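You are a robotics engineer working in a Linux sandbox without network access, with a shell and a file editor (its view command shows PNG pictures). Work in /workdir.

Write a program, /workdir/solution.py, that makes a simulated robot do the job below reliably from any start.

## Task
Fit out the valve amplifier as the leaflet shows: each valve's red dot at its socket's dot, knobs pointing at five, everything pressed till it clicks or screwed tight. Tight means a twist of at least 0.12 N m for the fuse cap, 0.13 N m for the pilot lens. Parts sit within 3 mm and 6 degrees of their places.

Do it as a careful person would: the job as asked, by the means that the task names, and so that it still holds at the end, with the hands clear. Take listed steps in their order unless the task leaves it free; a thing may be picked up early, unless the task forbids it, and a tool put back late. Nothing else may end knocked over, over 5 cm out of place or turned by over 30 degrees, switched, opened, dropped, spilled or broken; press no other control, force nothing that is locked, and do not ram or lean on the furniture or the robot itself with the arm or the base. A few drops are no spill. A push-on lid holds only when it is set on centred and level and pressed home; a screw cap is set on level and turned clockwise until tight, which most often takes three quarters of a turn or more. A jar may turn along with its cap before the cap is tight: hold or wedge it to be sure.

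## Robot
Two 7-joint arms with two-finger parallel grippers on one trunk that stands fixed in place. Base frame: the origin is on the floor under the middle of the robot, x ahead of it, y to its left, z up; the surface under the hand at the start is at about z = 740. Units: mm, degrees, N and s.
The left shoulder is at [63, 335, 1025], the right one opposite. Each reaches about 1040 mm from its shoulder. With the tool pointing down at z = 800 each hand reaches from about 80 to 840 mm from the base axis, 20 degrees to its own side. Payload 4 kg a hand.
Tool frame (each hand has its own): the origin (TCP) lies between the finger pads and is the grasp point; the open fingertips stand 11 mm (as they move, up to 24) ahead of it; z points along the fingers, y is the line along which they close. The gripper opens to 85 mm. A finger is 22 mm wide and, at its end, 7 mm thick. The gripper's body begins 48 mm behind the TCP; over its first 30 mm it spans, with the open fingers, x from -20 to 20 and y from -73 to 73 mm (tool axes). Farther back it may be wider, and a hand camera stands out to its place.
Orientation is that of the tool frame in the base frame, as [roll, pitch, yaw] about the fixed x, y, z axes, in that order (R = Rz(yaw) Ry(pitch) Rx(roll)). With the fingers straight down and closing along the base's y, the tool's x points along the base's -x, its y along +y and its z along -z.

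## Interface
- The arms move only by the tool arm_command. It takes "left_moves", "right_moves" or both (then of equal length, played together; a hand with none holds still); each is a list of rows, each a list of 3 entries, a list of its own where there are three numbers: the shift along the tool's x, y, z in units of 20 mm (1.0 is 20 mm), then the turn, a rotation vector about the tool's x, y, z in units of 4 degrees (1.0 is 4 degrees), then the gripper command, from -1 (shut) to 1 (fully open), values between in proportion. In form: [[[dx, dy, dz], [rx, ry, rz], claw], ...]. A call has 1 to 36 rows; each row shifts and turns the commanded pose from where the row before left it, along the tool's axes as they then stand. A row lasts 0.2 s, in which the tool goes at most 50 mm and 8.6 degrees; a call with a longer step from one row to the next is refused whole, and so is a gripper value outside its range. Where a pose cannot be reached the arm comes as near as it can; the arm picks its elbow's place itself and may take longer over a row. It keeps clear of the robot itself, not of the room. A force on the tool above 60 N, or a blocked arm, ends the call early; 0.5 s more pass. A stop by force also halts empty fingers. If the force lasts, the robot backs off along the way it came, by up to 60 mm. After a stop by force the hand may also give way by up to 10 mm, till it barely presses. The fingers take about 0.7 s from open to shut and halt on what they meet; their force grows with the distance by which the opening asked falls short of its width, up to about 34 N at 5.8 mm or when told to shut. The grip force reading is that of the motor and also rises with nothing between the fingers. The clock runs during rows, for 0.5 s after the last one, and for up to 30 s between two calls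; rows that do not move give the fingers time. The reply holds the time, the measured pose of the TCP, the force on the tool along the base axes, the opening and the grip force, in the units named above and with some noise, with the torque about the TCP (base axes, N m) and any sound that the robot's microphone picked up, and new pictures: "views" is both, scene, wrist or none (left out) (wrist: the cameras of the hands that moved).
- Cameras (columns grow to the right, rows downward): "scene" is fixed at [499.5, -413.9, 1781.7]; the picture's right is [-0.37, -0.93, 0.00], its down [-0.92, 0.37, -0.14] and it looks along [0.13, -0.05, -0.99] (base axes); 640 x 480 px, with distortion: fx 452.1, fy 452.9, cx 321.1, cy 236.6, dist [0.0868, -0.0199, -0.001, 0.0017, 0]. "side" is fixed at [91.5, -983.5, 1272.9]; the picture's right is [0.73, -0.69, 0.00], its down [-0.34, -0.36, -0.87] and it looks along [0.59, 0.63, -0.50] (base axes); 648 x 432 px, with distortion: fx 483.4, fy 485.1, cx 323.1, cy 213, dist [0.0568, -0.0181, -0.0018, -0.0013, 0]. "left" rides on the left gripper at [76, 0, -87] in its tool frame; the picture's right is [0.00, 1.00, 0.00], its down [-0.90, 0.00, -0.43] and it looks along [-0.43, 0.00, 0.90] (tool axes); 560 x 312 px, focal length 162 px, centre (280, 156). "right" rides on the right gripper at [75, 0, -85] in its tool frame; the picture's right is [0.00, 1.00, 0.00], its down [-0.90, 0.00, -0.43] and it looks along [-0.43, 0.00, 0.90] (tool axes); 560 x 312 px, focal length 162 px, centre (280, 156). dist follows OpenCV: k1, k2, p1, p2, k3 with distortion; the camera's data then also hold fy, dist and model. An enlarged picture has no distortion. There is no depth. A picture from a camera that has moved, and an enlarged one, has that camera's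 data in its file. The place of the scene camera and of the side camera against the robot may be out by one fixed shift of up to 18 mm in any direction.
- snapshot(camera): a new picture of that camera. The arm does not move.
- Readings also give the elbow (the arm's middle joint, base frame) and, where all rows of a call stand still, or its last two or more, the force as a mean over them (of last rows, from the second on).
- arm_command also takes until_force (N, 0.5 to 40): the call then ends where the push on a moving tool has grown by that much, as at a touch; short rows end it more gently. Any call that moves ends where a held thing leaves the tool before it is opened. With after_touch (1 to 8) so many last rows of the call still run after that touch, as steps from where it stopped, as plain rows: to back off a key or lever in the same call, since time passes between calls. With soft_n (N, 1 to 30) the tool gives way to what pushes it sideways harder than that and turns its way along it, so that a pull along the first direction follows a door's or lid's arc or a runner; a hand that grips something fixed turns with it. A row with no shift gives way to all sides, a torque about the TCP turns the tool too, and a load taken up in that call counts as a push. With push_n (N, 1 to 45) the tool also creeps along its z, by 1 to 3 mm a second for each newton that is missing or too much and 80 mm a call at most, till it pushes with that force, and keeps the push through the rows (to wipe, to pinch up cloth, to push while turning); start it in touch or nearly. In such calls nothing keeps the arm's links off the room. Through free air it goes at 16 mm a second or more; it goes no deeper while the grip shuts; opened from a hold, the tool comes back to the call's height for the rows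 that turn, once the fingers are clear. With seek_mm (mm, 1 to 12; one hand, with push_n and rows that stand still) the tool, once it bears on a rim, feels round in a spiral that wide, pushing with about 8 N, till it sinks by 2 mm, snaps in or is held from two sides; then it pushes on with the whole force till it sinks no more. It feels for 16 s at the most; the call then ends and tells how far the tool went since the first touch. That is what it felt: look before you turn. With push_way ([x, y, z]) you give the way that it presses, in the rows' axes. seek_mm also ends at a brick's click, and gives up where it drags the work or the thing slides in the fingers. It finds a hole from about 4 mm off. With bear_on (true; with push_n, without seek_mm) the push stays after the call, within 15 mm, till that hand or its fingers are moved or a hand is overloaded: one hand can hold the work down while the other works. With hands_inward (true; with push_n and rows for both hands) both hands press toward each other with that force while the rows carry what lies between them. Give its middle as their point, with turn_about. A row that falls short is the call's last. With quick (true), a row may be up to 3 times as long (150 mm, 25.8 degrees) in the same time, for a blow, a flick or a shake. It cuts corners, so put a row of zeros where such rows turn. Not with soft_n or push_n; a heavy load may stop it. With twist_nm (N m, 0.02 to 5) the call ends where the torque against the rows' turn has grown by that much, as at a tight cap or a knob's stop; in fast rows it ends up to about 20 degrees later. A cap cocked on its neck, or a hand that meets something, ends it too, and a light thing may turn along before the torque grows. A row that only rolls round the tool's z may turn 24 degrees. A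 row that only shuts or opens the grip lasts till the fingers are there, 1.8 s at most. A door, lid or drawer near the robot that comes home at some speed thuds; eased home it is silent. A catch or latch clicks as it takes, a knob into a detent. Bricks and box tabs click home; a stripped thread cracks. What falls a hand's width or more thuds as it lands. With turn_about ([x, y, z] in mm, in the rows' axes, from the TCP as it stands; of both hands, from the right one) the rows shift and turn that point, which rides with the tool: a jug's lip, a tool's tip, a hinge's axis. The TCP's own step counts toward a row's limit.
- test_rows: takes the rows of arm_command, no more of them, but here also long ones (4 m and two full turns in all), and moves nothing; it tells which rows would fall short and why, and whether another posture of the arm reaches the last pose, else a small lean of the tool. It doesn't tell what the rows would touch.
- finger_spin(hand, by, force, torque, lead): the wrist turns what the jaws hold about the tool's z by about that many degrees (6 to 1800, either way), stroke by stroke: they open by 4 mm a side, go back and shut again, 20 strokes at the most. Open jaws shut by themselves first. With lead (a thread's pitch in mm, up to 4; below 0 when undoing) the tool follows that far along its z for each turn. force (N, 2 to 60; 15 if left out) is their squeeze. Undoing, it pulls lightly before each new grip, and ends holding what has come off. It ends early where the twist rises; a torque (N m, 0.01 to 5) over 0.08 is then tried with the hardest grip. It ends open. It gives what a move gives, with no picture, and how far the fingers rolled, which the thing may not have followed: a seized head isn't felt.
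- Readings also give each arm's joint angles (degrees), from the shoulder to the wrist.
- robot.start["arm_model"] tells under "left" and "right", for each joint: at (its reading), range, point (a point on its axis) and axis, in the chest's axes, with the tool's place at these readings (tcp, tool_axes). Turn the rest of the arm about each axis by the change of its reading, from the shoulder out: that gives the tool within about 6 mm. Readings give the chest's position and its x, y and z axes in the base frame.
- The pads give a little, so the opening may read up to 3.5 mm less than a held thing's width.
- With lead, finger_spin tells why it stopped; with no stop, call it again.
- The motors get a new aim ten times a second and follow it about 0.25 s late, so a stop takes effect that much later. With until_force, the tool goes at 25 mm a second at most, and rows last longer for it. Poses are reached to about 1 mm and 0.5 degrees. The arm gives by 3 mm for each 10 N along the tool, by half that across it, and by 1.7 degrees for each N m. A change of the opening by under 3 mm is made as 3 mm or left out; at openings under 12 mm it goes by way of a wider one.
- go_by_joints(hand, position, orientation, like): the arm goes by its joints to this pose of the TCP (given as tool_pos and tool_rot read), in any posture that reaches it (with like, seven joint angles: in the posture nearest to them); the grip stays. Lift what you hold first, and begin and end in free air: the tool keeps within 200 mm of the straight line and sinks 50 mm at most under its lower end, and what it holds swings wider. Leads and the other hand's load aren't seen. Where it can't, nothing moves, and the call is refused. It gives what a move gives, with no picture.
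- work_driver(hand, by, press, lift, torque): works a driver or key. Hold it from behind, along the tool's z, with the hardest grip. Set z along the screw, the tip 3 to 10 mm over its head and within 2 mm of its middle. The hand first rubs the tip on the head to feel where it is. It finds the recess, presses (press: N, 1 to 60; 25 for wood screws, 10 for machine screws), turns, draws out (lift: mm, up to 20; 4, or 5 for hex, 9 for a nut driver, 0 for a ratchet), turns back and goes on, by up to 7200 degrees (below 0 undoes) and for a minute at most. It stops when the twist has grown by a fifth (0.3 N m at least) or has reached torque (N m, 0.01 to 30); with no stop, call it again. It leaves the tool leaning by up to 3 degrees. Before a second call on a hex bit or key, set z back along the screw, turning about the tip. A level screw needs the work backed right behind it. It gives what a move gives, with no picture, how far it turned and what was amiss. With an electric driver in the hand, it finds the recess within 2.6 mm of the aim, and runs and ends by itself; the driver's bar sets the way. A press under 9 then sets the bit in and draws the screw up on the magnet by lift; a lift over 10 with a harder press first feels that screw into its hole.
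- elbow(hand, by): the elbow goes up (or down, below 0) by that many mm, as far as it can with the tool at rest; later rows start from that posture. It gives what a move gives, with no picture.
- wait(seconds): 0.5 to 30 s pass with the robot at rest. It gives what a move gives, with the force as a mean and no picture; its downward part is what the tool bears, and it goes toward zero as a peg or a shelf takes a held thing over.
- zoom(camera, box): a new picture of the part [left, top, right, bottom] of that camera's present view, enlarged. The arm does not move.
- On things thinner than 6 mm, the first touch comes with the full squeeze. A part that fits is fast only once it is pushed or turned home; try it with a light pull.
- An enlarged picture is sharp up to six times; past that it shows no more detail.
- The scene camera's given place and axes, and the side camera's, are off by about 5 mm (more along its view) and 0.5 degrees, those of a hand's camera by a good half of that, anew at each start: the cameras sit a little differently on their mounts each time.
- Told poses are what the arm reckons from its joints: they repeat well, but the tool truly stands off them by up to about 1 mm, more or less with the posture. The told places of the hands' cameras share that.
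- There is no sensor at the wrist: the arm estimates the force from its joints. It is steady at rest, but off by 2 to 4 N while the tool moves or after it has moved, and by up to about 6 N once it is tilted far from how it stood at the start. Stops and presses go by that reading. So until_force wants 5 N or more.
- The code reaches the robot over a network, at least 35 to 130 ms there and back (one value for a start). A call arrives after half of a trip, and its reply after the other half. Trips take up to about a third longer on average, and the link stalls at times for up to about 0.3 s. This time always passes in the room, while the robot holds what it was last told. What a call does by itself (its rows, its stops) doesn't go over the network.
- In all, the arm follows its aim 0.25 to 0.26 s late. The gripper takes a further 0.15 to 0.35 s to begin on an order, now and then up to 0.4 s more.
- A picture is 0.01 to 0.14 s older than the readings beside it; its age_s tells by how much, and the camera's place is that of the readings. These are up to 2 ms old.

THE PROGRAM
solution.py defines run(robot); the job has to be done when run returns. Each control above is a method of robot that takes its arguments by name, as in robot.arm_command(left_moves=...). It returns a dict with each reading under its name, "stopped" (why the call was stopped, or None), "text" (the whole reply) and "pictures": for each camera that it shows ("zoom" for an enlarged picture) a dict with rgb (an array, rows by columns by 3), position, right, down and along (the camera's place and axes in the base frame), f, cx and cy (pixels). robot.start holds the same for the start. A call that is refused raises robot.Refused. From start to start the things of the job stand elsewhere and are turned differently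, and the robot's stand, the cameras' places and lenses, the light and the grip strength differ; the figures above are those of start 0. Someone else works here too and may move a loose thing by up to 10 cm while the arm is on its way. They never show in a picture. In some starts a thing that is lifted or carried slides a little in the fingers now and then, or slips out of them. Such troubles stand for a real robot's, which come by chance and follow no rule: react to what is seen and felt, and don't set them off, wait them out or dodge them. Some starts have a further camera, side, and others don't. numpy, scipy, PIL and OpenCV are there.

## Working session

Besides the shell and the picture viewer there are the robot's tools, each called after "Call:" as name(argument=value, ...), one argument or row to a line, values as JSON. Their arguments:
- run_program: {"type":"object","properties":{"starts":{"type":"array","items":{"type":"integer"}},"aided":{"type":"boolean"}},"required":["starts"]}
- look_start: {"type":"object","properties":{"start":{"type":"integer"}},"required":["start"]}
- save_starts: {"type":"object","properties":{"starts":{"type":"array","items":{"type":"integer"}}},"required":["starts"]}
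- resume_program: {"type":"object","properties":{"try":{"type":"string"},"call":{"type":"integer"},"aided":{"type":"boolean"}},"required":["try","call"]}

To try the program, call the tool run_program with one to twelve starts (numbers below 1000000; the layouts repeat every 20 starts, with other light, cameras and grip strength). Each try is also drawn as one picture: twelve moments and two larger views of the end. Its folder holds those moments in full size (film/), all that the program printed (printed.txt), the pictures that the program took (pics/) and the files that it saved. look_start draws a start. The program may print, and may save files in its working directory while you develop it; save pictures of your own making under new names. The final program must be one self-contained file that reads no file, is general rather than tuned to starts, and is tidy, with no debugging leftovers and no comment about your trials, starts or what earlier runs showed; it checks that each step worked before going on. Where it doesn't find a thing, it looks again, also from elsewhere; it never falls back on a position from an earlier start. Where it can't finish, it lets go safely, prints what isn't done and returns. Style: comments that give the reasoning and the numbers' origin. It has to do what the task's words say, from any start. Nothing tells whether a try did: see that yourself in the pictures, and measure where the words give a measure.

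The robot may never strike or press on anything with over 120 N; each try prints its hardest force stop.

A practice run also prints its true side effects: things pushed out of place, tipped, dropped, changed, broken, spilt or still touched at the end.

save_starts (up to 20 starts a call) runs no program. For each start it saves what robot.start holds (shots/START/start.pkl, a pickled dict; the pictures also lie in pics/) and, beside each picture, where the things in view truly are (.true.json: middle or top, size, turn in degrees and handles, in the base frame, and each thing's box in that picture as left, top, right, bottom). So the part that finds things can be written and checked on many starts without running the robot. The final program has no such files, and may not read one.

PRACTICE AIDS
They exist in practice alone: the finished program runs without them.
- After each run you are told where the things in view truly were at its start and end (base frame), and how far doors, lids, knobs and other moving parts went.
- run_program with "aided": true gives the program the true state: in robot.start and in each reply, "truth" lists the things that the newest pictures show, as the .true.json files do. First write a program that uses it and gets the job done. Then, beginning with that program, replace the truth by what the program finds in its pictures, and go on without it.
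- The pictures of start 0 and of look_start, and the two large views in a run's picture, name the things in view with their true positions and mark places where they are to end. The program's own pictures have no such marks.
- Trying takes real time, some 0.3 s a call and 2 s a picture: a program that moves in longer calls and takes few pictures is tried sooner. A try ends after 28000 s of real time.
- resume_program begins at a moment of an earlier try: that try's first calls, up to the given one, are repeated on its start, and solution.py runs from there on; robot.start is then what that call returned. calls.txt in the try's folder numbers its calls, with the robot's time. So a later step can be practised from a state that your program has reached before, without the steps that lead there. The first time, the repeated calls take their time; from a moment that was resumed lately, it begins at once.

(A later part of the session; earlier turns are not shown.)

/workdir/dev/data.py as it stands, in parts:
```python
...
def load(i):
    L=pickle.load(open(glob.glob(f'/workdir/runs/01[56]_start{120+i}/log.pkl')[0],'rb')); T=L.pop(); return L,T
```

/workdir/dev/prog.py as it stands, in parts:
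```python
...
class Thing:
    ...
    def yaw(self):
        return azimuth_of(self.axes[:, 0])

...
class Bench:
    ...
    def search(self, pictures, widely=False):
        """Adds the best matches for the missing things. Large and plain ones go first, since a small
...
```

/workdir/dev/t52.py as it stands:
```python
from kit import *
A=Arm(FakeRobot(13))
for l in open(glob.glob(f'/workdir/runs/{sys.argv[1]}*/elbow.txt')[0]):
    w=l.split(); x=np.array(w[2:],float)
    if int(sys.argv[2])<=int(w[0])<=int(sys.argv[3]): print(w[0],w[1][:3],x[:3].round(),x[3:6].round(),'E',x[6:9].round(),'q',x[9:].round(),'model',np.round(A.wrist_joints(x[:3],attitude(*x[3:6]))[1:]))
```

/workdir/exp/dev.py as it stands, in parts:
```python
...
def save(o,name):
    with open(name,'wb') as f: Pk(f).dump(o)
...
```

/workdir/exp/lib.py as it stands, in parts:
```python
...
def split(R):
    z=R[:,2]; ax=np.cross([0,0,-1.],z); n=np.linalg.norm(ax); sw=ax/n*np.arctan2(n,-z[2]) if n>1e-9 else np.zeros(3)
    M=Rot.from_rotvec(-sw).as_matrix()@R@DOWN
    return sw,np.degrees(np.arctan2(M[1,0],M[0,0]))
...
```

```bash
cd /workdir; cat src/20_shapes.py src/25_parts.py src/45_relief.py
```

```text
# ---------------------------------------------------------------- shapes

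COLOURS = ("grey", "smoky", "bright", "pale", "black", "white", "red", "green", "brown", "pine", "gold", "glint")
SHINY = ("grey", "smoky", "bright", "pale", "black", "brown")  # seen at a slant, these only mirror or let through what is around them


def spread(length, step):
    """Fractions at the middles of equal pieces of about `step`."""
    n = max(1, round(length / step))
    return (np.arange(n) + 0.5) / n


class Solid:
    """A convex stack of polygons, with sample points on its skin and its edges. The colours are
    those of the bottom, of each band and of the top; None where the look can't be foretold."""

    def __init__(self, rings, colours, step, clear=False):
        self.corners, self.colours, self.clear = np.concatenate(rings), colours, clear
        n = len(rings[0])
        lid = unit(rings[-1].mean(0) - rings[0].mean(0))
        # The bottom and the top are bands that shrink to a point.
        rings = [0 * rings[0] + rings[0].mean(0), *rings, 0 * rings[-1] + rings[-1].mean(0)]
        normals, offsets, skin, edges = [], [], [], []
        for band, (low, high) in enumerate(zip(rings, rings[1:])):
            low2, high2 = np.roll(low, -1, 0), np.roll(high, -1, 0)
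            cap = band in (0, len(colours) - 1)
            normals.append(np.tile(lid if band else -lid, (n, 1)) if cap else unit(np.cross(high2 - low, high - low2)))
            offsets.append(np.sum(normals[-1] * low, 1))
            rise = spread(np.linalg.norm(high - low, axis=1).mean(), step)[:, None]
            for i in range(n):
                face, up = band * n + i, high[i] - low[i]
                across = spread(max(np.linalg.norm(low2[i] - low[i]), np.linalg.norm(high2[i] - high[i])), step)
                da, db = (low2[i] - low[i]) / len(across), (high2[i] - high[i]) / len(across)
                for s in across * len(across):
                    a, b = low[i] + s * da, high[i] + s * db
                    area = np.linalg.norm(np.cross(da + rise * (db - da), b - a), axis=1) / len(rise)
                    skin.append(np.c_[a + rise * (b - a), area, 0 * area + face, 0 * area + band])
                    edges += [[*a, *da, face, face - n]] if band else []
                edges += [] if cap else [[*(low[i] + t * up), *up / len(rise), face, band * n + (i - 1) % n] for t in rise]
        self.normals, self.offsets = np.concatenate(normals), np.concatenate(offsets)
        self.skin, self.edges = np.concatenate(skin), np.array(edges)
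        self.faces = self.edges[:, 6:].astype(int)
        self.sharp = np.prod(self.normals[self.faces], 1).sum(1) < 0.8
        self.planes = np.c_[self.normals, self.offsets][n - 1:1 - n]

    def crossing(self, points, ways):
        """Where the lines point + t * way enter and leave; they miss where that is out of order."""
        slope = ways @ self.planes[:, :3].T
        t = (self.planes[:, 3] - points @ self.planes[:, :3].T) / np.where(np.abs(slope) < 1e-9, 1e-9, slope)
        return np.where(slope <= -1e-9, t, -1e9).max(1), np.where(slope > -1e-9, t, 1e9).min(1)


def lathe(outline, colours, at=(0, 0), clear=False):
    """A round solid from (height, radius) pairs."""
    rings = [level(np.arange(20) * 18.0) * radius + [*at, height] for height, radius in outline]
    return Solid(rings, colours, np.clip(outline[0][1] / 3.5, 1.5, 8), clear)


def drum(low, high, radius, side=None, top=None, bottom=None, **how):
    return lathe([(low, radius), (high, radius)], (bottom, side, top), **how)


def prism(polygon, zs, side=None, top=None, step=8.0):
    return Solid([np.c_[polygon, [z] * len(polygon)] for z in zs], (None, side, top), step)


def block(xs, ys, zs, side=None, top=None, step=8.0):
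    (x0, x1), (y0, y1) = sorted(xs), sorted(ys)
    return prism([(x0, y0), (x1, y0), (x1, y1), (x0, y1)], zs, side, top, step)


class Shape:
    """Solids in a frame of their own: the origin is the middle of the foot, z the upright axis."""

    def __init__(self, name, *solids, turned=True, droop=0.0, dot=None):
        self.name, self.solids = name, solids
        self.turned = turned  # it looks the same from all round
        self.droop = droop  # lying, its top end is lower by this angle
        self.dot = dot  # radius and height of a valve's red dot on its side
        corners = np.concatenate([s.corners for s in solids])
        self.length = corners[:, 2].max()
        self.radius = np.linalg.norm(corners[:, :2], axis=1).max()
        self.size = np.linalg.norm(corners - UP * self.length / 2, axis=1).max()
        self.hull = np.concatenate([s.edges[:, :3] for s in solids] + [s.skin[:, :3] for s in solids])

    def hides(self, points, eye, own=False):
        ways = unit(eye - points)
        hidden = np.zeros(len(points), bool)
        for solid in self.solids:
            if not (own and solid.clear):
                enter, leave = solid.crossing(points, ways)
                hidden |= (leave > np.maximum(enter, 0) + 1.5) & (enter < np.linalg.norm(eye - points, axis=1))
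        return hidden

    def seen_from(self, eye):
        """The skin (point, colour, weight) and the edges (point, way across, weight) in sight. A
        band weighs as the root of its apparent area, so that small marks have a say too."""
        skin, edges = [np.zeros((0, 5))], []
        for solid in self.solids:
            slant = np.sum(solid.normals[solid.skin[:, 4].astype(int)] * unit(eye - solid.skin[:, :3]), 1)
            for band, colour in enumerate(solid.colours):
                area = solid.skin[:, 3] * slant * (ramp(slant, 0.45, 0.8) if colour in SHINY else 1)
                chosen = np.flatnonzero((solid.skin[:, 5] == band) & (area > 0)) if colour else []
                if len(chosen):
                    chosen = chosen[~self.hides(solid.skin[chosen, :3], eye, True)]
                    weight = area[chosen] / np.sqrt(area[chosen].sum() + 20)
                    skin.append(np.c_[solid.skin[chosen, :3], np.full(len(chosen), COLOURS.index(colour)), weight])
            one, other = (solid.normals @ eye > solid.offsets)[solid.faces].T
            shown = solid.edges[(one != other) | (one & solid.sharp & (not solid.clear))]
            across = np.cross(shown[:, 3:6], unit(eye - shown[:, :3]))
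            edges.append(np.c_[shown[:, :3], unit(across), np.linalg.norm(across, axis=1)])
        edges = np.concatenate(edges)
        return np.concatenate(skin), edges[~self.hides(edges[:, :3], eye, True)]


class Thing:
    """A shape at a place. The x axis points to a valve's dot, or along a knob's pointer."""

    def __init__(self, shape, foot, axes):
        self.shape, self.foot, self.axes = shape, foot, axes
        self.score, self.checked = 0.0, False  # how well it matches, and whether that was seen from close by
        self.upset = False  # it has fallen or been knocked, and may rest any way up

    @property
    def middle(self):
        return self.at(UP * self.shape.length / 2)

    @property
    def top(self):
        return self.at(UP * self.shape.length)

    @property
    def standing(self):
        return self.axes[2, 2] > 0.7

    @property
    def inverted(self):
        return self.axes[2, 2] < -0.7

    @property
    def yaw(self):
        return azimuth_of(self.axes[:, 0])

    def at(self, local):
        return self.foot + local @ self.axes.T

    def local(self, points):
        return (points - self.foot) @ self.axes

    def moved(self, shift, turning=np.eye(3)):
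        return Thing(self.shape, self.middle + shift + turning @ (self.foot - self.middle), turning @ self.axes)

    def contains(self, points):
        return any((self.local(points) @ s.planes[:, :3].T < s.planes[:, 3]).all(1).any() for s in self.shape.solids)

    def hides(self, points, eye):
        ways = unit(points - eye)
        near = np.linalg.norm(np.cross(ways, self.middle - eye), axis=1) < self.shape.size
        if near.any():
            near[near] = self.shape.hides(self.local(points[near]), self.local(eye))
        return near
# ---------------------------------------------------------------- the kit
# Sizes were measured on enlarged pictures of the parts, to about half a millimetre.


def valve(name, base, radius, length, micas, droop, dot):
    """Pins and base, clear glass, gold rods up to the grey anode between two mica discs, a mirrored dome."""
    start, shoulder = base[-1].corners[:, 2].max(), length - 0.55 * radius
    dome = [(shoulder + 0.55 * radius * np.sin(a), radius * np.cos(a)) for a in (0, 0.45, 0.9, 1.35)]
    return Shape(name, *base, drum(start, shoulder, radius, clear=True), drum(start + 1, micas[0] - 1.5, 2.8, "gold"),
                 drum(*micas, 0.68 * radius, "smoky"), *[drum(h - 0.5, h + 0.5, radius - 2.2, "glint") for h in micas],
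                 lathe(dome, (None, None, "grey", "bright", "grey")), droop=droop, dot=dot)


RECTIFIER = valve("rectifier valve", [drum(0, 12, 9.5), drum(12, 31, 16.5, "brown")], 14.5, 86, (41.5, 70.5), 3.5, (16.5, 22))
POWER = valve("power valve", [drum(0, 12, 9.5), drum(12, 31, 16.5, "black")], 15.5, 100, (41.5, 83.5), 2, (16.5, 22))
PREAMP = valve("preamp valve", [drum(0, 7, 6.2, bottom="smoky")], 10.5, 56, (16.8, 44.3), 1, (10.5, 28.8))
CAN = Shape("shield can", drum(0, 56, 14.5, "bright", "bright", "black"))
BULB = Shape("pilot bulb", drum(0, 10, 4.4),
             lathe([(10, 4.4), (15, 5.3), (20, 5.2), (23.5, 3.7), (25, 1.5)], (None, *["white"] * 5)))
FUSE = Shape("fuse", drum(0, 6, 3.1, "bright", None, "pale"), drum(6, 26, 3, clear=True), drum(26, 32, 3.1, "bright", "pale"))
LENS = Shape("pilot lens", drum(0, 12, 9.5, "grey"), lathe([(12, 9.5), (25, 9.5), (29, 5.5)], (None, *["green"] * 3)))
CAP = Shape("fuse cap", drum(0, 20.5, 9.7, "black", "black", "black"))
KNOB = Shape("knob", drum(0, 13, 11.1, "red", "red", "red"),
             prism([(-13.6, -5), (-2.5, -5.75), (17.5, -1.2), (17.5, 1.2), (-2.5, 5.75), (-13.6, 5)], (13, 21), "red", "red", 2),
             block((0, 16.4), (-0.9, 0.9), (21, 21.2), None, "white", 1.5), turned=False)
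RACK = Shape("valve rack", block((-91, 91), (-56, 56), (0, 22), None, "pine"), turned=False)
STAND = Shape("rail stand", block((-40.5, 40.5), (-63, 63), (0, 20), None, "pine"), turned=False)
FUSE_BLOCK = Shape("fuse block", block((-48.5, 48.5), (-20, 20), (0, 16), None, "pine", 5), turned=False)


def rod(start, end):
    """A piece of a rail's chromed tube, in its x-z plane."""
    ring = level(np.arange(20) * 18.0) @ turn([0, 1, 0], np.degrees(np.arctan2(end[0] - start[0], end[1] - start[1]))).T * 4
    return Solid([ring + (x, 0, z) for x, z in (start, end)], (None, "bright", None), 3)


# A rail's x axis lies along its bar. Its bends have a radius of 16.
ARCH = [(-48, 120), (-45.9, 128), (-40, 133.9), (-32, 136), (32, 136), (40, 133.9), (45.9, 128), (48, 120)]
RAIL = Shape("guard rail", *[drum(0, 120, 4, "bright", at=(x, 0)) for x in (-48, 48)],
             *map(rod, ARCH, ARCH[1:]), turned=False)

PLATE = 53.5  # the chassis plate above the bench
# Places on the plate, from its middle: x to the rear, y to the left.
OCTAL_SOCKETS = [(55, 47), (55, -4), (55, -55)]
NOVAL_SOCKETS = [(-6, 20), (-6, -32), (-6, -84)]
SOCKET_DOTS = np.array([(x - 25.5, y, 0) for x, y in OCTAL_SOCKETS] + [(x - 20, y, 0) for x, y in NOVAL_SOCKETS])
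FUSE_HOLDER, PILOT_HOLDER = (-12, 100), (-62, 100)
SHAFTS = [(-65, 30), (-65, -35), (-65, -100)]
RAIL_PLACES = [(0, -167), (0, 167)]  # the far one first, or the near one would be in its way
CHASSIS = Shape("chassis", block((-95, 95), (-180, 180), (-PLATE, 0), step=40),
                block((27, 88), (82, 154), (0, 62), step=40), block((30, 88), (-154, -92), (0, 56), step=40),
                *[drum(0, 12.8, 16.5, at=p) for p in OCTAL_SOCKETS], *[drum(0, 14.3, 12, at=p) for p in NOVAL_SOCKETS],
                drum(0, 8, 11, at=FUSE_HOLDER), drum(0, 8.5, 11, at=PILOT_HOLDER), *[drum(0, 15, 5, at=p) for p in SHAFTS])
# The ledge behind the chassis and the leaflet on it, in the chassis' frame.
LEDGE = Shape("ledge", block((128, 250), (-700, 700), (-PLATE, 30), step=200), block((145, 250), (-230, 220), (30, 200), step=200))
@functools.lru_cache(64)
def heights_of(thing):
    """For each solid of the thing: the map's cells under it and the height of its top there."""
    found = []
    for solid in thing.shape.solids:
        corners = thing.at(solid.corners)[:, :2] - MAP_CORNER
        low, high = np.clip([corners.min(0), corners.max(0) + 2], 0, MAP_SIZE).astype(int)
        cells = grid(np.arange(low[0], high[0]), np.arange(low[1], high[1]))
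        enter, leave = solid.crossing(thing.local(np.insert(cells + MAP_CORNER, 2, 0, 1)), thing.axes[2:])
        found.append((tuple(cells[leave > enter].astype(int).T), leave[leave > enter]))
    return found


class Relief:
    """Heights above the bench in cells of 1 mm, grown sideways by each of MARGINS. What is above
    them is clear, and stays clear on the way straight up."""

    MARGINS = (1, 2, 3, 5, 10)

    def __init__(self, level_z, things=(), clutter=None):
        self.level = float(level_z)
        heights = np.zeros(MAP_SIZE, np.uint8)
        if clutter is not None:
            heights[:] = 25 * np.kron(clutter, np.ones((2, 2), np.uint8))  # the guitar's knobs and their block
            heights[:, -150:] = 100  # the guitar
        for thing in things:
            for cells, top in heights_of(thing):
                heights[cells] = np.maximum(heights[cells], np.clip(np.ceil(top - level_z), 0, 255))
        self.grown = {m: cv2.dilate(heights, cv2.getStructuringElement(cv2.MORPH_ELLIPSE, (2 * m + 1,) * 2)) for m in self.MARGINS}

    def under(self, points, margin):
        cells = np.clip(np.rint(points[..., :2] - MAP_CORNER.astype(np.float32)).astype(np.int32), 0, MAP_SIZE - 1)
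        return self.level + self.grown[margin][cells[..., 0], cells[..., 1]]

    def gaps(self, points, positions, axes, margin):
        """For each tool pose, how far the tool's points are above the grown relief."""
        frames = np.float32(np.concatenate([axes, (positions - [*MAP_CORNER, self.level])[..., None]], -1))
        points, gaps = np.float32(np.insert(points, 3, 1, 1).T), []
        for i in range(0, len(frames), 20):
            x, y, z = frames[i:i + 20].transpose(1, 0, 2) @ points
            gaps += list((z - cv2.remap(self.grown[margin], y, x, cv2.INTER_NEAREST, borderMode=cv2.BORDER_REPLICATE)).min(1))
        return np.array(gaps)

    def room(self, points, positions, axes):
        """For each tool pose, the widest margin (up to 5) that it keeps; 0 if it would touch."""
        room, clear = np.zeros(len(positions)), np.arange(len(positions))
        for margin in self.MARGINS[:-1]:
            clear = clear[self.gaps(points, positions[clear], axes[clear], margin) > 1 + 0.2 * margin]
            room[clear] = margin
        return room
```

```bash
cd /workdir; ls runs/049_start213 runs/050_start213 runs/051_start213 | head -60; python3 dev/t52.py 051 0 1000 2>&1 | head -80; grep -ih "leant\|hardest press" runs/*/*.txt runs/*/*.json 2>/dev/null | head -20
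```

```text
runs/049_start213:
calls.txt
film
film.png
pics
printed.txt
solution.py

runs/050_start213:
calls.txt
elbow.txt
film
film.png
log.txt
pics
printed.txt
solution.py

runs/051_start213:
calls.txt
elbow.txt
film
film.png
log.txt
pics
printed.txt
solution.py
114 arm [ 491. -708.  864.] [ 0. 15. -0.] E [ 125. -657. 1282.] q [-77.  53. -58.  87.  44.  52.  13.] model [-16.  44.  58.]
115 elb [ 492. -708.  864.] [ 0. 15. -0.] E [ 207. -556. 1348.] q [-56.  40. -14.  88.  -2.  42.  47.] model [-16.  44.  58.]
116 arm [ 515. -596.  858.] [15. 12. -5.] E [ 231. -496. 1372.] q [-43.  35. -14.  99.   5.  35.  44.] model [-9. 35. 56.]
117 arm [ 544. -456.  848.] [ 33.   8. -12.] E [ 266. -408. 1383.] q [-19.  32.  -9. 108.  15.  28.  33.] model [ 5. 27. 42.]
118 arm [ 573. -315.  837.] [ 51.   4. -18.] E [ 291. -309. 1376.] q [  7.  33.  -1. 108.  26.  25.  22.] model [25. 25. 23.]
119 arm [ 604. -174.  828.] [ 69.   1. -25.] E [ 298. -212. 1351.] q [ 28.  39.   4. 101.  35.  26.  14.] model [40. 27. 10.]
120 arm [626. -62. 822.] [ 84.  -2. -30.] E [ 296. -147. 1322.] q [39. 45.  5. 92. 40. 28. 14.] model [47. 30.  9.]
121 arm [626. -62. 822.] [ 84.  -2. -30.] E [ 296. -148. 1322.] q [39. 45.  5. 92. 40. 27. 14.] model [47. 30.  9.]
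122 arm [627. -62. 818.] [ 84.  -2. -30.] E [ 295. -143. 1319.] q [40. 46.  6. 93. 41. 26. 12.] model [49. 29.  6.]
124 arm [638. -62. 797.] [ 84.  -2. -30.] E [ 308. -136. 1304.] q [39. 48.  7. 92. 42. 24. 12.] model [51. 27.  5.]
125 arm [650. -64. 777.] [ 84.  -2. -30.] E [ 321. -130. 1287.] q [38. 51.  8. 90. 42. 23. 12.] model [53. 26.  4.]
126 arm [650. -64. 777.] [ 84.  -2. -30.] E [ 321. -130. 1288.] q [38. 51.  8. 90. 42. 23. 12.] model [53. 26.  4.]
127 arm [650. -64. 776.] [ 84.  -2. -30.] E [ 321. -130. 1287.] q [38. 51.  8. 90. 42. 23. 12.] model [53. 26.  3.]
128 elb [650. -64. 776.] [ 84.  -2. -30.] E [ 321. -130. 1287.] q [38. 51.  8. 90. 42. 23. 12.] model [53. 26.  3.]
129 arm [ 630. -123.  826.] [ 69.  -0. -26.] E [ 311. -181. 1328.] q [32. 44.  3. 91. 34. 33. 12.] model [37. 34.  9.]
130 arm [ 597. -222.  862.] [ 44.   2. -18.] E [ 296. -243. 1362.] q [22. 37.  2. 94. 22. 41.  9.] model [24. 42.  8.]
131 arm [ 563. -321.  909.] [ 20.   5. -11.] E [ 261. -302. 1393.] q [10. 29.  4. 97. 11. 47.  7.] model [13. 48.  5.]
132 arm [ 530. -420.  957.] [-5.  8. -4.] E [ 217. -344. 1415.] q [-3. 22.  8. 97.  1. 52.  5.] model [ 5. 53.  1.]
133 arm [ 509. -487.  975.] [-17.  14.   0.] E [ 183. -362. 1426.] q [-12.  17.  10. 101.  -6.  48.   8.] model [-1. 48.  4.]
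134 arm [ 501. -525.  945.] [-1. 33.  0.] E [ 129. -433. 1427.] q [-54.  18. -23. 119. -33.  19.  61.] model [-49.  24.  75.]
135 arm [ 493. -563.  915.] [14. 52.  0.] E [   8. -647. 1297.] q [-98.  51. -64. 122. -30.   7.  98.] model [-88.  48. 146.]
136 arm [ 492. -570.  909.] [17. 56. -0.] E [ -10. -670. 1262.] q [-100.   56.  -65.  120.  -27.   10.  102.] model [-86.  54. 151.]
137 arm [ 484. -607.  879.] [33. 75.  0.] E [ -45. -730. 1103.] q [-104.   80.  -63.   99.  -16.   40.  116.] model [-74.  80. 158.]
138 arm [ 477. -637.  869.] [45. 90. -0.] E [  -4. -746. 1005.] q [-98.  94. -63.  75. -14.  70. 118.] model [-69. 102. 152.]
139 arm [ 477. -637.  869.] [45. 90.  0.] E [  -4. -746. 1005.] q [-98.  94. -63.  75. -14.  70. 118.] model [-69. 102. 152.]
140 arm [ 477. -638.  848.] [45. 90.  0.] E [   1. -745.  989.] q [-97.  96. -62.  73. -13.  71. 120.] model [-68. 102. 153.]
141 elb [ 477. -638.  848.] [45. 90. -0.] E [ 151. -731. 1115.] q [-76.  78. -13.  74. -59.  93. 149.] model [-69. 102. 153.]
142 arm [ 477. -638.  838.] [45. 90.  0.] E [ 151. -733. 1107.] q [-76.  79. -13.  73. -59.  93. 150.] model [-68. 101. 153.]
143 arm [ 478. -638.  829.] [45. 90.  0.] E [ 153. -734. 1098.] q [-76.  80. -13.  72. -59.  93. 150.] model [-68. 101. 154.]
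144 arm [ 478. -638.  820.] [45. 90. -0.] E [ 153. -735. 1090.] q [-76.  81. -13.  71. -59.  93. 150.] model [-68. 101. 154.]
145 arm [ 477. -638.  820.] [45. 90. -0.] E [ 153. -735. 1089.] q [-76.  81. -13.  71. -58.  93. 150.] model [-68. 101. 154.]
146 arm [ 477. -638.  820.] [45. 90. -0.] E [ 153. -735. 1089.] q [-76.  81. -13.  71. -58.  93. 150.] model [-68. 101. 154.]
147 arm [ 478. -638.  857.] [45. 90. -0.] E [ 148. -730. 1122.] q [-77.  77. -14.  75. -59.  93. 149.] model [-69. 102. 153.]
148 elb [ 478. -638.  857.] [45. 90. -0.] E [ 172. -722. 1127.] q [-73.  76.  -7.  75. -64.  97. 151.] model [-69. 102. 153.]
149 arm [ 469. -635.  876.] [35. 73.  0.] E [ 165. -674. 1244.] q [-72.  59.  -2.  94. -67.  81. 153.] model [-68.  82. 153.]
150 arm [ 460. -629.  896.] [23. 53. -0.] E [ 172. -571. 1351.] q [-64.  39.   4. 110. -71.  61. 143.] model [-69.  58. 142.]
151 arm [ 450. -625.  915.] [10. 32.  0.] E [ 186. -462. 1404.] q [-45.  26.  14. 111. -54.  45. 107.] model [-48.  40. 101.]
152 arm [ 442. -621.  927.] [ 0. 15. -0.] E [ 216. -409. 1408.] q [-25.  24.  27. 104. -30.  48.  68.] model [-15.  44.  54.]
153 arm [ 442. -621.  927.] [ 0. 15. -0.] E [ 216. -409. 1407.] q [-25.  24.  27. 104. -30.  48.  68.] model [-15.  43.  54.]
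155 arm [ 448. -576.  924.] [15.  2.  0.] E [ 247. -388. 1397.] q [-15.  27.  27.  97. -17.  58.  64.] model [-2. 56. 50.]
156 arm [ 453. -530.  920.] [ 30. -10.   0.] E [ 277. -350. 1385.] q [-4. 31. 28. 94. -6. 64. 62.] model [ 9. 64. 48.]
157 arm [ 452. -531.  920.] [ 30. -10.   0.] E [ 277. -350. 1385.] q [-4. 31. 28. 94. -6. 64. 62.] model [ 9. 64. 48.]
158 arm [ 453. -531.  918.] [ 30. -10.   0.] E [ 277. -350. 1385.] q [-4. 31. 28. 94. -6. 64. 62.] model [ 9. 64. 48.]
 216 173       arm_co {'until_force': 5} [ 453.8 -710.7  794.4] F [-7.   4.3 -1.7] w 31.5 ['the right forearm leant on something, up to 21 N', 'stopped in row 18 (right hand): the force on the tool changed by as much as was asked; the commanded pose now ']
 116 121       arm_co {} [ 474.5 -630.2  879.7] F [ 1.9  1.2 -0.7] w 30.0 ['the right upper arm leant on something, up to 73 N', 'hardest press of base, trunk or arm so far: 63 N', 'stops so far: 1', 'stopped in row 8 (right hand): the arm was blocked (upper arm on something outside); the commanded pose is now']
 117 122       arm_co {} [ 465.  -651.1  878.5] F [ 2.7 -0.3 -1.7] w 30.0 ['the right upper arm leant on something, up to 63 N', 'hardest press of base, trunk or arm so far: 63 N', 'stops so far: 2', 'stopped in row 5 (right hand): the arm was blocked (upper arm on something outside); the commanded pose is now']
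 139 140       arm_co {'until_force': 8} [ 689.1 -103.   770.6] F [-0.7 -0.7  1. ] w 53.1 ['hardest press of base, trunk or arm so far: 63 N', 'stops so far: 2']
 148 146       arm_co {'until_force': 5} [ 429.9 -585.5  790.1] F [ 2.3 -4.5  2.4] w 28.8 ['hardest press of base, trunk or arm so far: 63 N', 'stops so far: 2', 'stopped in row 17 (right hand): the force on the tool changed by as much as was asked; the commanded pose now ']
 159 160       arm_co {'until_force': 8} [ 417.5 -592.9  814.6] F [ 2.  -1.5  0.4] w 49.2 ['hardest press of base, trunk or arm so far: 63 N', 'stops so far: 2']
 164 164       arm_co {'until_force': 8} [ 792.7 -439.2  884.6] F [ 1.  -1.2  0.2] w 27.9 ['hardest press of base, trunk or arm so far: 63 N', 'stops so far: 2']
 164 165       arm_co {'until_force': 6.0} [ 792.4 -438.8  878.4] F [ 1.6 -0.7  1.6] w 27.9 ['hardest press of base, trunk or arm so far: 63 N', 'stops so far: 2', 'stopped in row 7 (right hand): the force on the tool changed by as much as was asked; the commanded pose now l']
 166 166       arm_co {'push_n': 30, 'soft_n': 2} [ 792.5 -439.2  868.9] F [-2.  -0.9 28.2] w 27.9 ['heard: snap', 'hardest press of base, trunk or arm so far: 63 N', 'stops so far: 2']
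 193 188       arm_co {'until_force': 8} [ 526.2 -587.2  770.2] F [ 1.5 -0.7  1.9] w 53.1 ['hardest press of base, trunk or arm so far: 63 N', 'stops so far: 2']
 200 194       arm_co {'until_force': 5} [ 431.9 -588.8  801.4] F [ 1.5 -1.8  2.2] w 31.5 ['hardest press of base, trunk or arm so far: 63 N', 'stops so far: 2', 'stopped in row 16 (right hand): the force on the tool changed by as much as was asked; the commanded pose now ']
 245 228       arm_co {'until_force': 8} [ 347.8 -605.8  770.4] F [ 1.4 -0.8  0.8] w 53.1 ['hardest press of base, trunk or arm so far: 63 N', 'stops so far: 2']
 249 233       arm_co {'until_force': 5} [ 431.6 -588.   802.2] F [ 2.2 -3.   0.5] w 31.5 ['hardest press of base, trunk or arm so far: 63 N', 'stops so far: 2', 'stopped in row 17 (right hand): the force on the tool changed by as much as was asked; the commanded pose now ']
 270 254       arm_co {'until_force': 8} [ 414.3 -597.1  828.3] F [ 1.3 -1.   0. ] w 51.3 ['hardest press of base, trunk or arm so far: 63 N', 'stops so far: 2']
 274 258       arm_co {'until_force': 8} [ 789.7 -543.1  899.8] F [ 0.8 -0.6  0.3] w 30.9 ['hardest press of base, trunk or arm so far: 63 N', 'stops so far: 2']
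 275 259       arm_co {'until_force': 6.0} [ 789.7 -543.2  891.4] F [ 1.  -1.   1.2] w 30.9 ['hardest press of base, trunk or arm so far: 63 N', 'stops so far: 2', 'stopped in row 8 (right hand): the force on the tool changed by as much as was asked; the commanded pose now l']
 277 260       arm_co {'push_n': 30, 'soft_n': 2} [ 793.  -544.7  882.8] F [-1.5 -1.3 28.3] w 30.9 ['heard: snap', 'hardest press of base, trunk or arm so far: 63 N', 'stops so far: 2']
 289 278       arm_co {'until_force': 8} [ 545.1 -123.5  770.2] F [-0.1  0.   0.1] w 53.1 ['hardest press of base, trunk or arm so far: 63 N', 'stops so far: 2']
 295 283       arm_co {'until_force': 5} [ 430.5 -589.   803.1] F [ 0.4 -3.1  0.9] w 31.5 ['hardest press of base, trunk or arm so far: 63 N', 'stops so far: 2', 'stopped in row 17 (right hand): the force on the tool changed by as much as was asked; the commanded pose now ']
 303 295       arm_co {'until_force': 8} [ 415.8 -601.4  828.5] F [ 0.7 -1.1  0.7] w 51.3 ['hardest press of base, trunk or arm so far: 63 N', 'stops so far: 2']
```

View /workdir/start0/pics/000_scene.png

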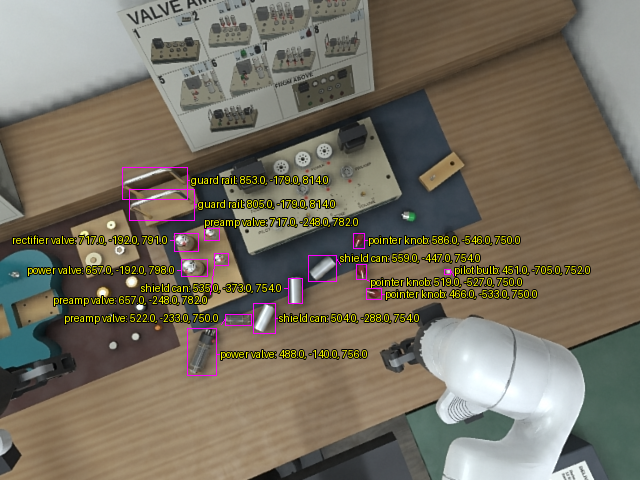

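```bash
cd /workdir; ls shots | head -30; ls shots/0 shots/0/pics; python3 - <<'E'
import glob,json,collections
seen=collections.defaultdict(list)
for f in sorted(glob.glob('shots/*/pics/*true.json')):
    d=json.load(open(f))
    L=d if isinstance(d,list) else d.get('things',d)
    for t in L:
        seen[t['name']].append((f.split('/')[1],t.get('centre') or t.get('middle') or t.get('top'),t.get('size')))
for k,v in seen.items(): print(k,len(v),v[0])
E
grep -l "forearm leant" runs/*/log.txt
```

```text
0
1
10
11
12
13
14
15
16
17
18
19
2
3
4
5
6
7
8
9
shots/0:
pics
start.pkl

shots/0/pics:
000_left.json
000_left.png
000_left.true.json
000_right.json
000_right.png
000_right.true.json
000_scene.json
000_scene.png
000_scene.true.json
000_side.json
000_side.png
000_side.true.json
glass fuse 28 ('0', [659.0, -757.0, 760.0], [6.0, 6.0, 32.0])
pilot bulb 80 ('0', [451.0, -705.0, 752.0], [10.0, 10.0, 25.0])
guard rail 160 ('0', [805.0, -179.0, 814.0], [8.0, 105.0, 140.0])
rectifier valve 80 ('0', [717.0, -192.0, 791.0], [33.0, 33.0, 86.0])
power valve 160 ('0', [657.0, -192.0, 798.0], [33.0, 33.0, 100.0])
preamp valve 240 ('0', [717.0, -248.0, 782.0], [21.0, 21.0, 56.0])
shield can 240 ('0', [535.0, -373.0, 754.0], [29.0, 29.0, 56.0])
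pointer knob 240 ('0', [519.0, -527.0, 750.0], [22.0, 32.0, 21.0])
fuse cap 52 ('10', [488.0, -582.0, 750.0], [20.0, 20.0, 21.0])
runs/040_start181/log.txt
```

```bash
cd /workdir; python3 - <<'E'
from PIL import Image
import glob
fs=[f'shots/{i}/pics/000_scene.png' for i in (1,3,5,7,9,11,13,15,17)]
ims=[Image.open(f).convert('RGB').resize((533,400)) for f in fs]
W=Image.new('RGB',(1599,1200))
for i,m in enumerate(ims): W.paste(m,((i%3)*533,(i//3)*400))
W.save('v/a.png')
E
```

```text
(no output)
```

View /workdir/v/a.png

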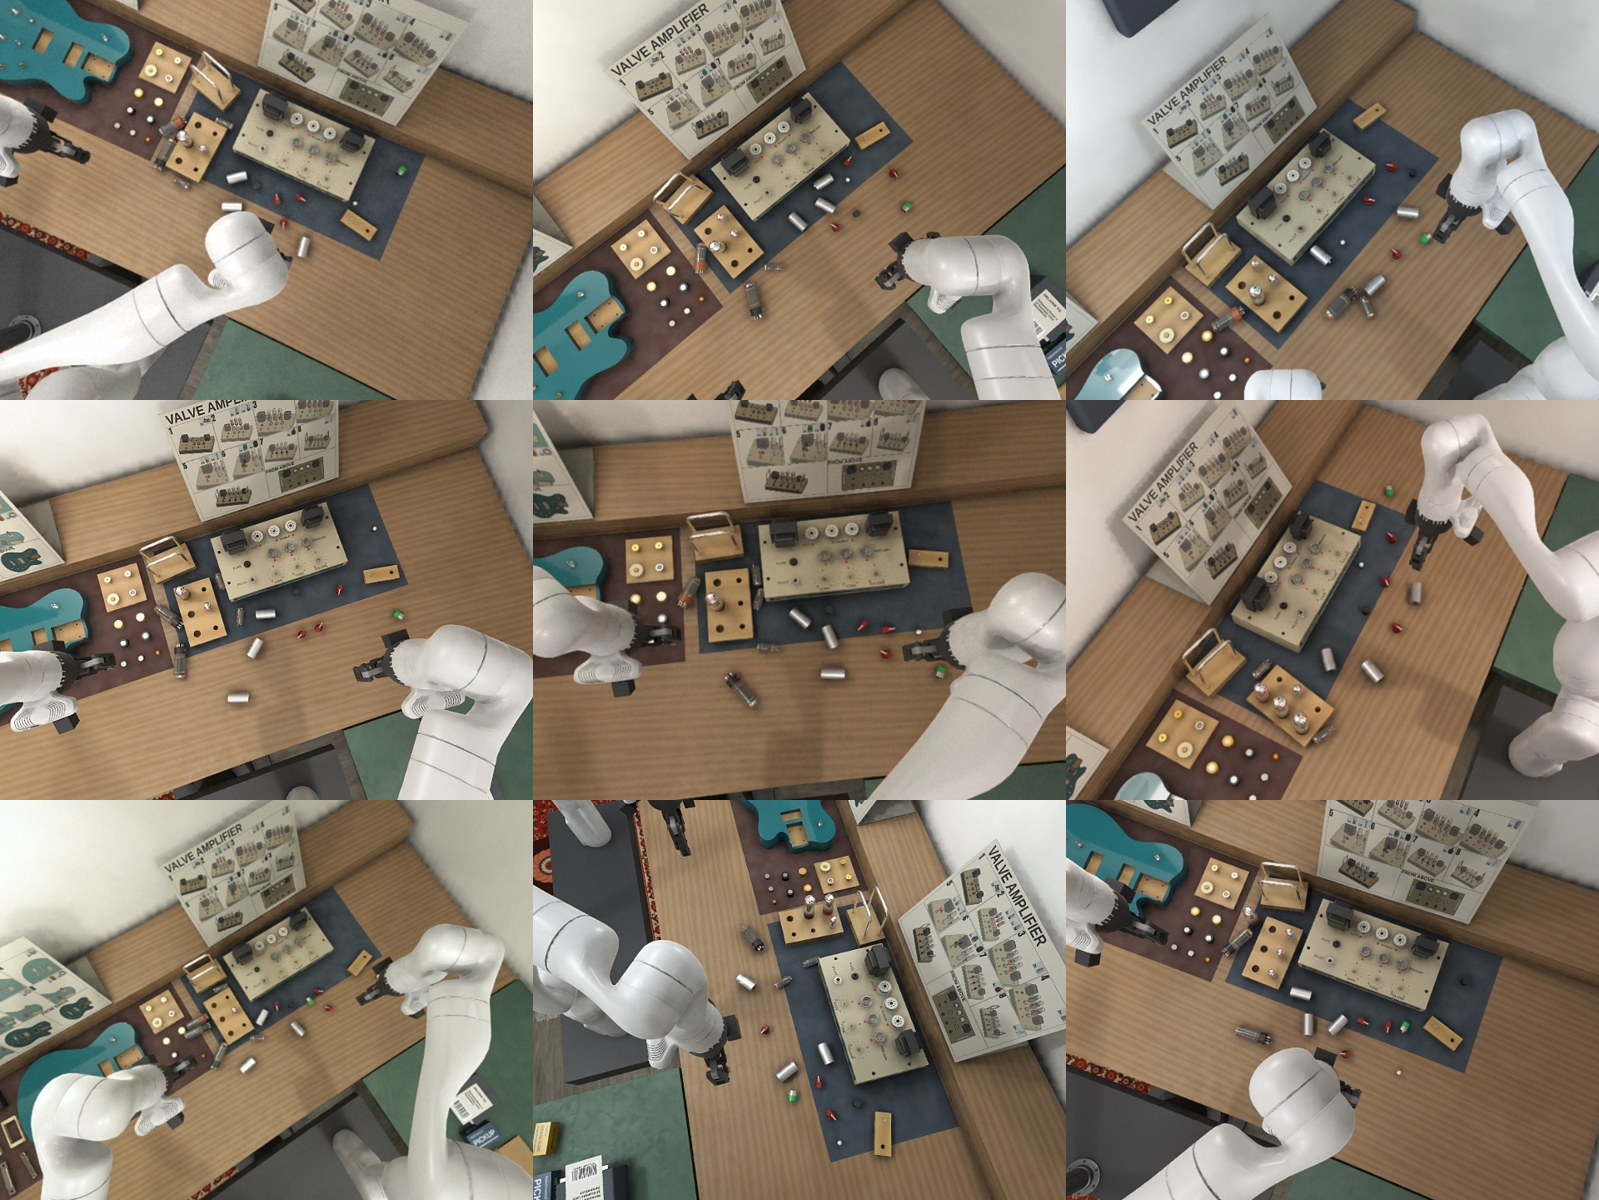

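```bash
cd /workdir; grep -n -B12 -A6 "forearm leant" runs/040_start181/log.txt | cut -c1-220; grep -n "^17[0-4]" runs/040_start181/calls.txt | cut -c1-200; cat exp/job.py | head -5; ls exp; cat hs.sh lg.sh rl.sh
```

```text
66- 197 157 MOVED power valve [795.0, -545.0, 854.0] -90.0 0 -> [797.0, -545.0, 845.0] -89.0 2
67- 197 157       arm_co {'push_n': 30, 'soft_n': 2} [ 793.3 -546.9  883.5] F [-6.3  0.1 29.7] w 31.2 ['heard: snap']
68- 198 158 MOVED power valve [797.0, -545.0, 845.0] -89.0 2 -> [795.0, -544.0, 845.0] -90.0 0
69- 199 160 > inspect power valve [ 794.4 -544.6  844.9] yaw-180.0 s0.00 [T  [ 0.6 -0.4  0.1] y-90.0 t0]
70- 201 162 < inspect power valve [ 794.4 -544.6  844.9] yaw179.6 s0.00 [T  [ 0.6 -0.4  0.1] y-90.0 t0]
71- 201 162 < install True
72- 201 162 > fit_part power valve [ 794.4 -493.6  844.9] yaw-180.0 s0.00
73- 201 162 > restage power valve [ 550.1 -131.9  756.6] L-2 s1.10 [T  [ 1.9  0.9 -0.6] y-87.0 t90] ([-20.   11.5  54.9], A[-30.  90.   0.], 33.00, 45.00)
74- 201 162 > grasp power valve [ 550.1 -131.9  756.6] L-2 s1.10 [T  [ 1.9  0.9 -0.6] y-87.0 t90] ([-20.   11.5  54.9], A[-30.  90.   0.], 33.00, 45.00)
75- 205 167       arm_co {'until_force': 8} [ 556.7 -121.3  775.2] F [-0.4 -1.2  1.9] w 45.2 []
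76- 205 168 > put_down
77- 214 172 INHAND power valve A [44.9 90.   0. ] w 31.5 [(array([0.3, 0.6, 1.2]), -98.0, 2)] yaw 75
78: 216 173       arm_co {'until_force': 5} [ 453.8 -710.7  794.4] F [-7.   4.3 -1.7] w 31.5 ['the right forearm leant on something, up to 21 N', 'stopped in row 18 (right hand): the force on the tool changed by as much 
79- 216 174 MOVED power valve [470.0, -695.0, 790.0] -98.0 2 -> [471.0, -693.0, 790.0] -98.0 0
80- 217 175 > examine power valve [ 469.5 -694.7  789.6] yaw75.0 s0.00 [T  [1.5 1.7 0.4] y-98.0 t0]
81- 221 180 < examine power valve [ 469.5 -691.7  789.6] yaw172.3 s0.91 [T  [ 1.5 -1.3  0.4] y-98.0 t0]
82- 221 180 > install power valve [ 469.5 -691.7  789.6] yaw172.3 s0.91 [T  [ 1.5 -1.3  0.4] y-98.0 t0] ([ 1.8 -4.4 88.7], A[112.5  20.   -0. ], 31, 51.00) power valve [ 794.4 -493.6  844.9] yaw-180.0 s0.00
83- 221 180 > grasp power valve [ 469.5 -691.7  789.6] yaw172.3 s0.91 [T  [ 1.5 -1.3  0.4] y-98.0 t0] ([ 1.8 -4.4 88.7], A[112.5  20.   -0. ], 31, 51.00)
84- 227 185       arm_co {'until_force': 8} [ 468.1 -687.8  828.8] F [-1.5 -2.5 -0.5] w 51.3 []
170:170 374.1 s arm_command
171:171 375.3 s arm_command
172:172 375.4 s snapshot
173:173 379.6 s arm_command
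174:174 380.9 s arm_command
trace(Scout,'examine','look_again'); trace(Mover,'grasp','put_down','nudge','restage'); trace(Fitter,'install','inspect','recover','make_room','fit_part')
_fp=Fitter.fit_part
def fit_part(s,h): _fp(s,h); save(s,'ck_%d.pkl'%DEV.calls)
Fitter.fit_part=fit_part
_ts=Scout.take_stock
ba.py
ba2.py
circ.py
dev.py
drop.py
dropper.py
e1.py
e10.py
e11.py
e12.py
e13.py
e14.py
e15.py
e16.py
e2.py
e20.py
e21.py
e22.py
e23.py
e3.py
e4.py
e5.py
e50.py
e6.py
e7.py
e8.py
e9.py
he0.npy
job.py
lib.py
m1.py
rec.py
#!/bin/bash
# hitch summary
for r in runs/$1*; do echo "== $r $(tail -1 $r/log.txt | awk '{print $1}')s $(grep -m1 STOCK $r/log.txt | sed 's/.*missing//') $(grep -h finger $r/log.txt | grep -o 'rolled: [0-9]*' | awk '{printf $2" "}')"; grep ' ! \|> nudge\|CRASH\|left the tool' $r/log.txt | grep -v '! \(restage\|install\|fit_part\) .*\(no longer\|met some\|did not shut\)' | sed "s/ valve//g; s/'//g; s/  */ /g; s/\[ /[/g; s/^ *[0-9]* //; s/ s[0-9].*//" | cut -c1-${W:-90} | head -${N:-14}; done
#!/bin/bash
# lg.sh RUNPREFIX [from] [n] ; G=extra grep -v pattern ; P=only lines matching
for r in runs/$1*; do echo "== $r"; sed -n '/STOCK/,$p' $r/log.txt | grep -v '8} .*\[\]$\|> inspect\|DONE\|> exam\|> approach\|> grasp\|> put_down\|< install'"${G:+\\|$G}" | grep "${P:-.}" | sed "s/stopped in row [0-9]* (right hand): the force on the tool changed by as much as was asked[^']*/TOUCH/; s/stopped in row 10 (right hand): it sank[^']*/SANK/; s/the right tool went since the first touch:/went/; s/ valve//g; s/Hold(.*//; s/ s0.00//g; s/arm_co //; s/array//g; s/'//g; s/  */ /g; s/\[ /[/g; s/ \]/]/g; s/^ *[0-9]* //" | cut -c1-${W:-200} | tail -n +${2:-1} | head -${3:-80}; done
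#!/bin/bash
# recovery log: rl.sh RUN [fromcall] [tocall]
awk -v a=${2:-0} -v b=${3:-99999} '$2>=a && $2<=b' runs/$1/log.txt | awk '/DROPPED/{on=1} /> fit_part/{on=0} on||/ ! |GAVE|CRASH/' | grep -v 'arm_co\|finger\|> exam\|> grasp\|inspect\|> put_down\|< install\|> recover\|MOVED\|INHAND\|> make_room\|< make_room'"${G:+\\|$G}" | sed "s/ valve//g; s/ s0.00//g; s/array//g; s/'//g; s/  */ /g; s/\[ /[/g; s/ \]/]/g; s/^ *[0-9]* //; s/the held thing left the tool/DROP/" | cut -c1-${W:-125}
```

```bash
cd /workdir; grep -h "< inspect" runs/04[0-7]*/log.txt runs/039*/log.txt | python3 -c "
import sys,re,collections,numpy as np
D=collections.defaultdict(list)
for l in sys.stdin:
    m=re.search(r'inspect (.*?) \[.*yaw(-?[\d.]+) .*\] y(-?[\d.]+) t(\d+)',l)
    if m:
        n=m.group(1); y=float(m.group(2)); t=float(m.group(3))
        if 'valve' in n: y-=180
        if 'valve' in n or n=='knob': D[n].append(((y+180)%360-180,(t+90+180)%360-180))
for n,v in D.items():
    v=np.array(v); print(n,len(v),'meas>3',(abs(v[:,0])>3).sum(),'>4',(abs(v[:,0])>4).sum(),'err sd %.2f max %.1f'%((v[:,0]-v[:,1]).std(),abs(v[:,0]-v[:,1]).max()))
"; cat dev/ed.py
```

```text
rectifier valve 19 meas>3 0 >4 0 err sd 0.43 max 1.0
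power valve 42 meas>3 10 >4 3 err sd 1.98 max 7.0
preamp valve 53 meas>3 2 >4 0 err sd 0.73 max 3.1
knob 37 meas>3 0 >4 0 err sd 0.28 max 0.7
import os
def full(path):
    return '/workdir/'+path if os.path.exists('/workdir/'+path) else '/workdir/src/'+path+'.py'
def sub(path,old,new,n=1):
    path=full(path); s=open(path).read(); assert s.count(old)>=1,(path,old); open(path,'w').write(s.replace(old,new,n))
def between(path,a,b,new):
    path=full(path); s=open(path).read(); i=s.index(a); j=s.index(b,i) if b else len(s); open(path,'w').write(s[:i]+new+s[j:])
```

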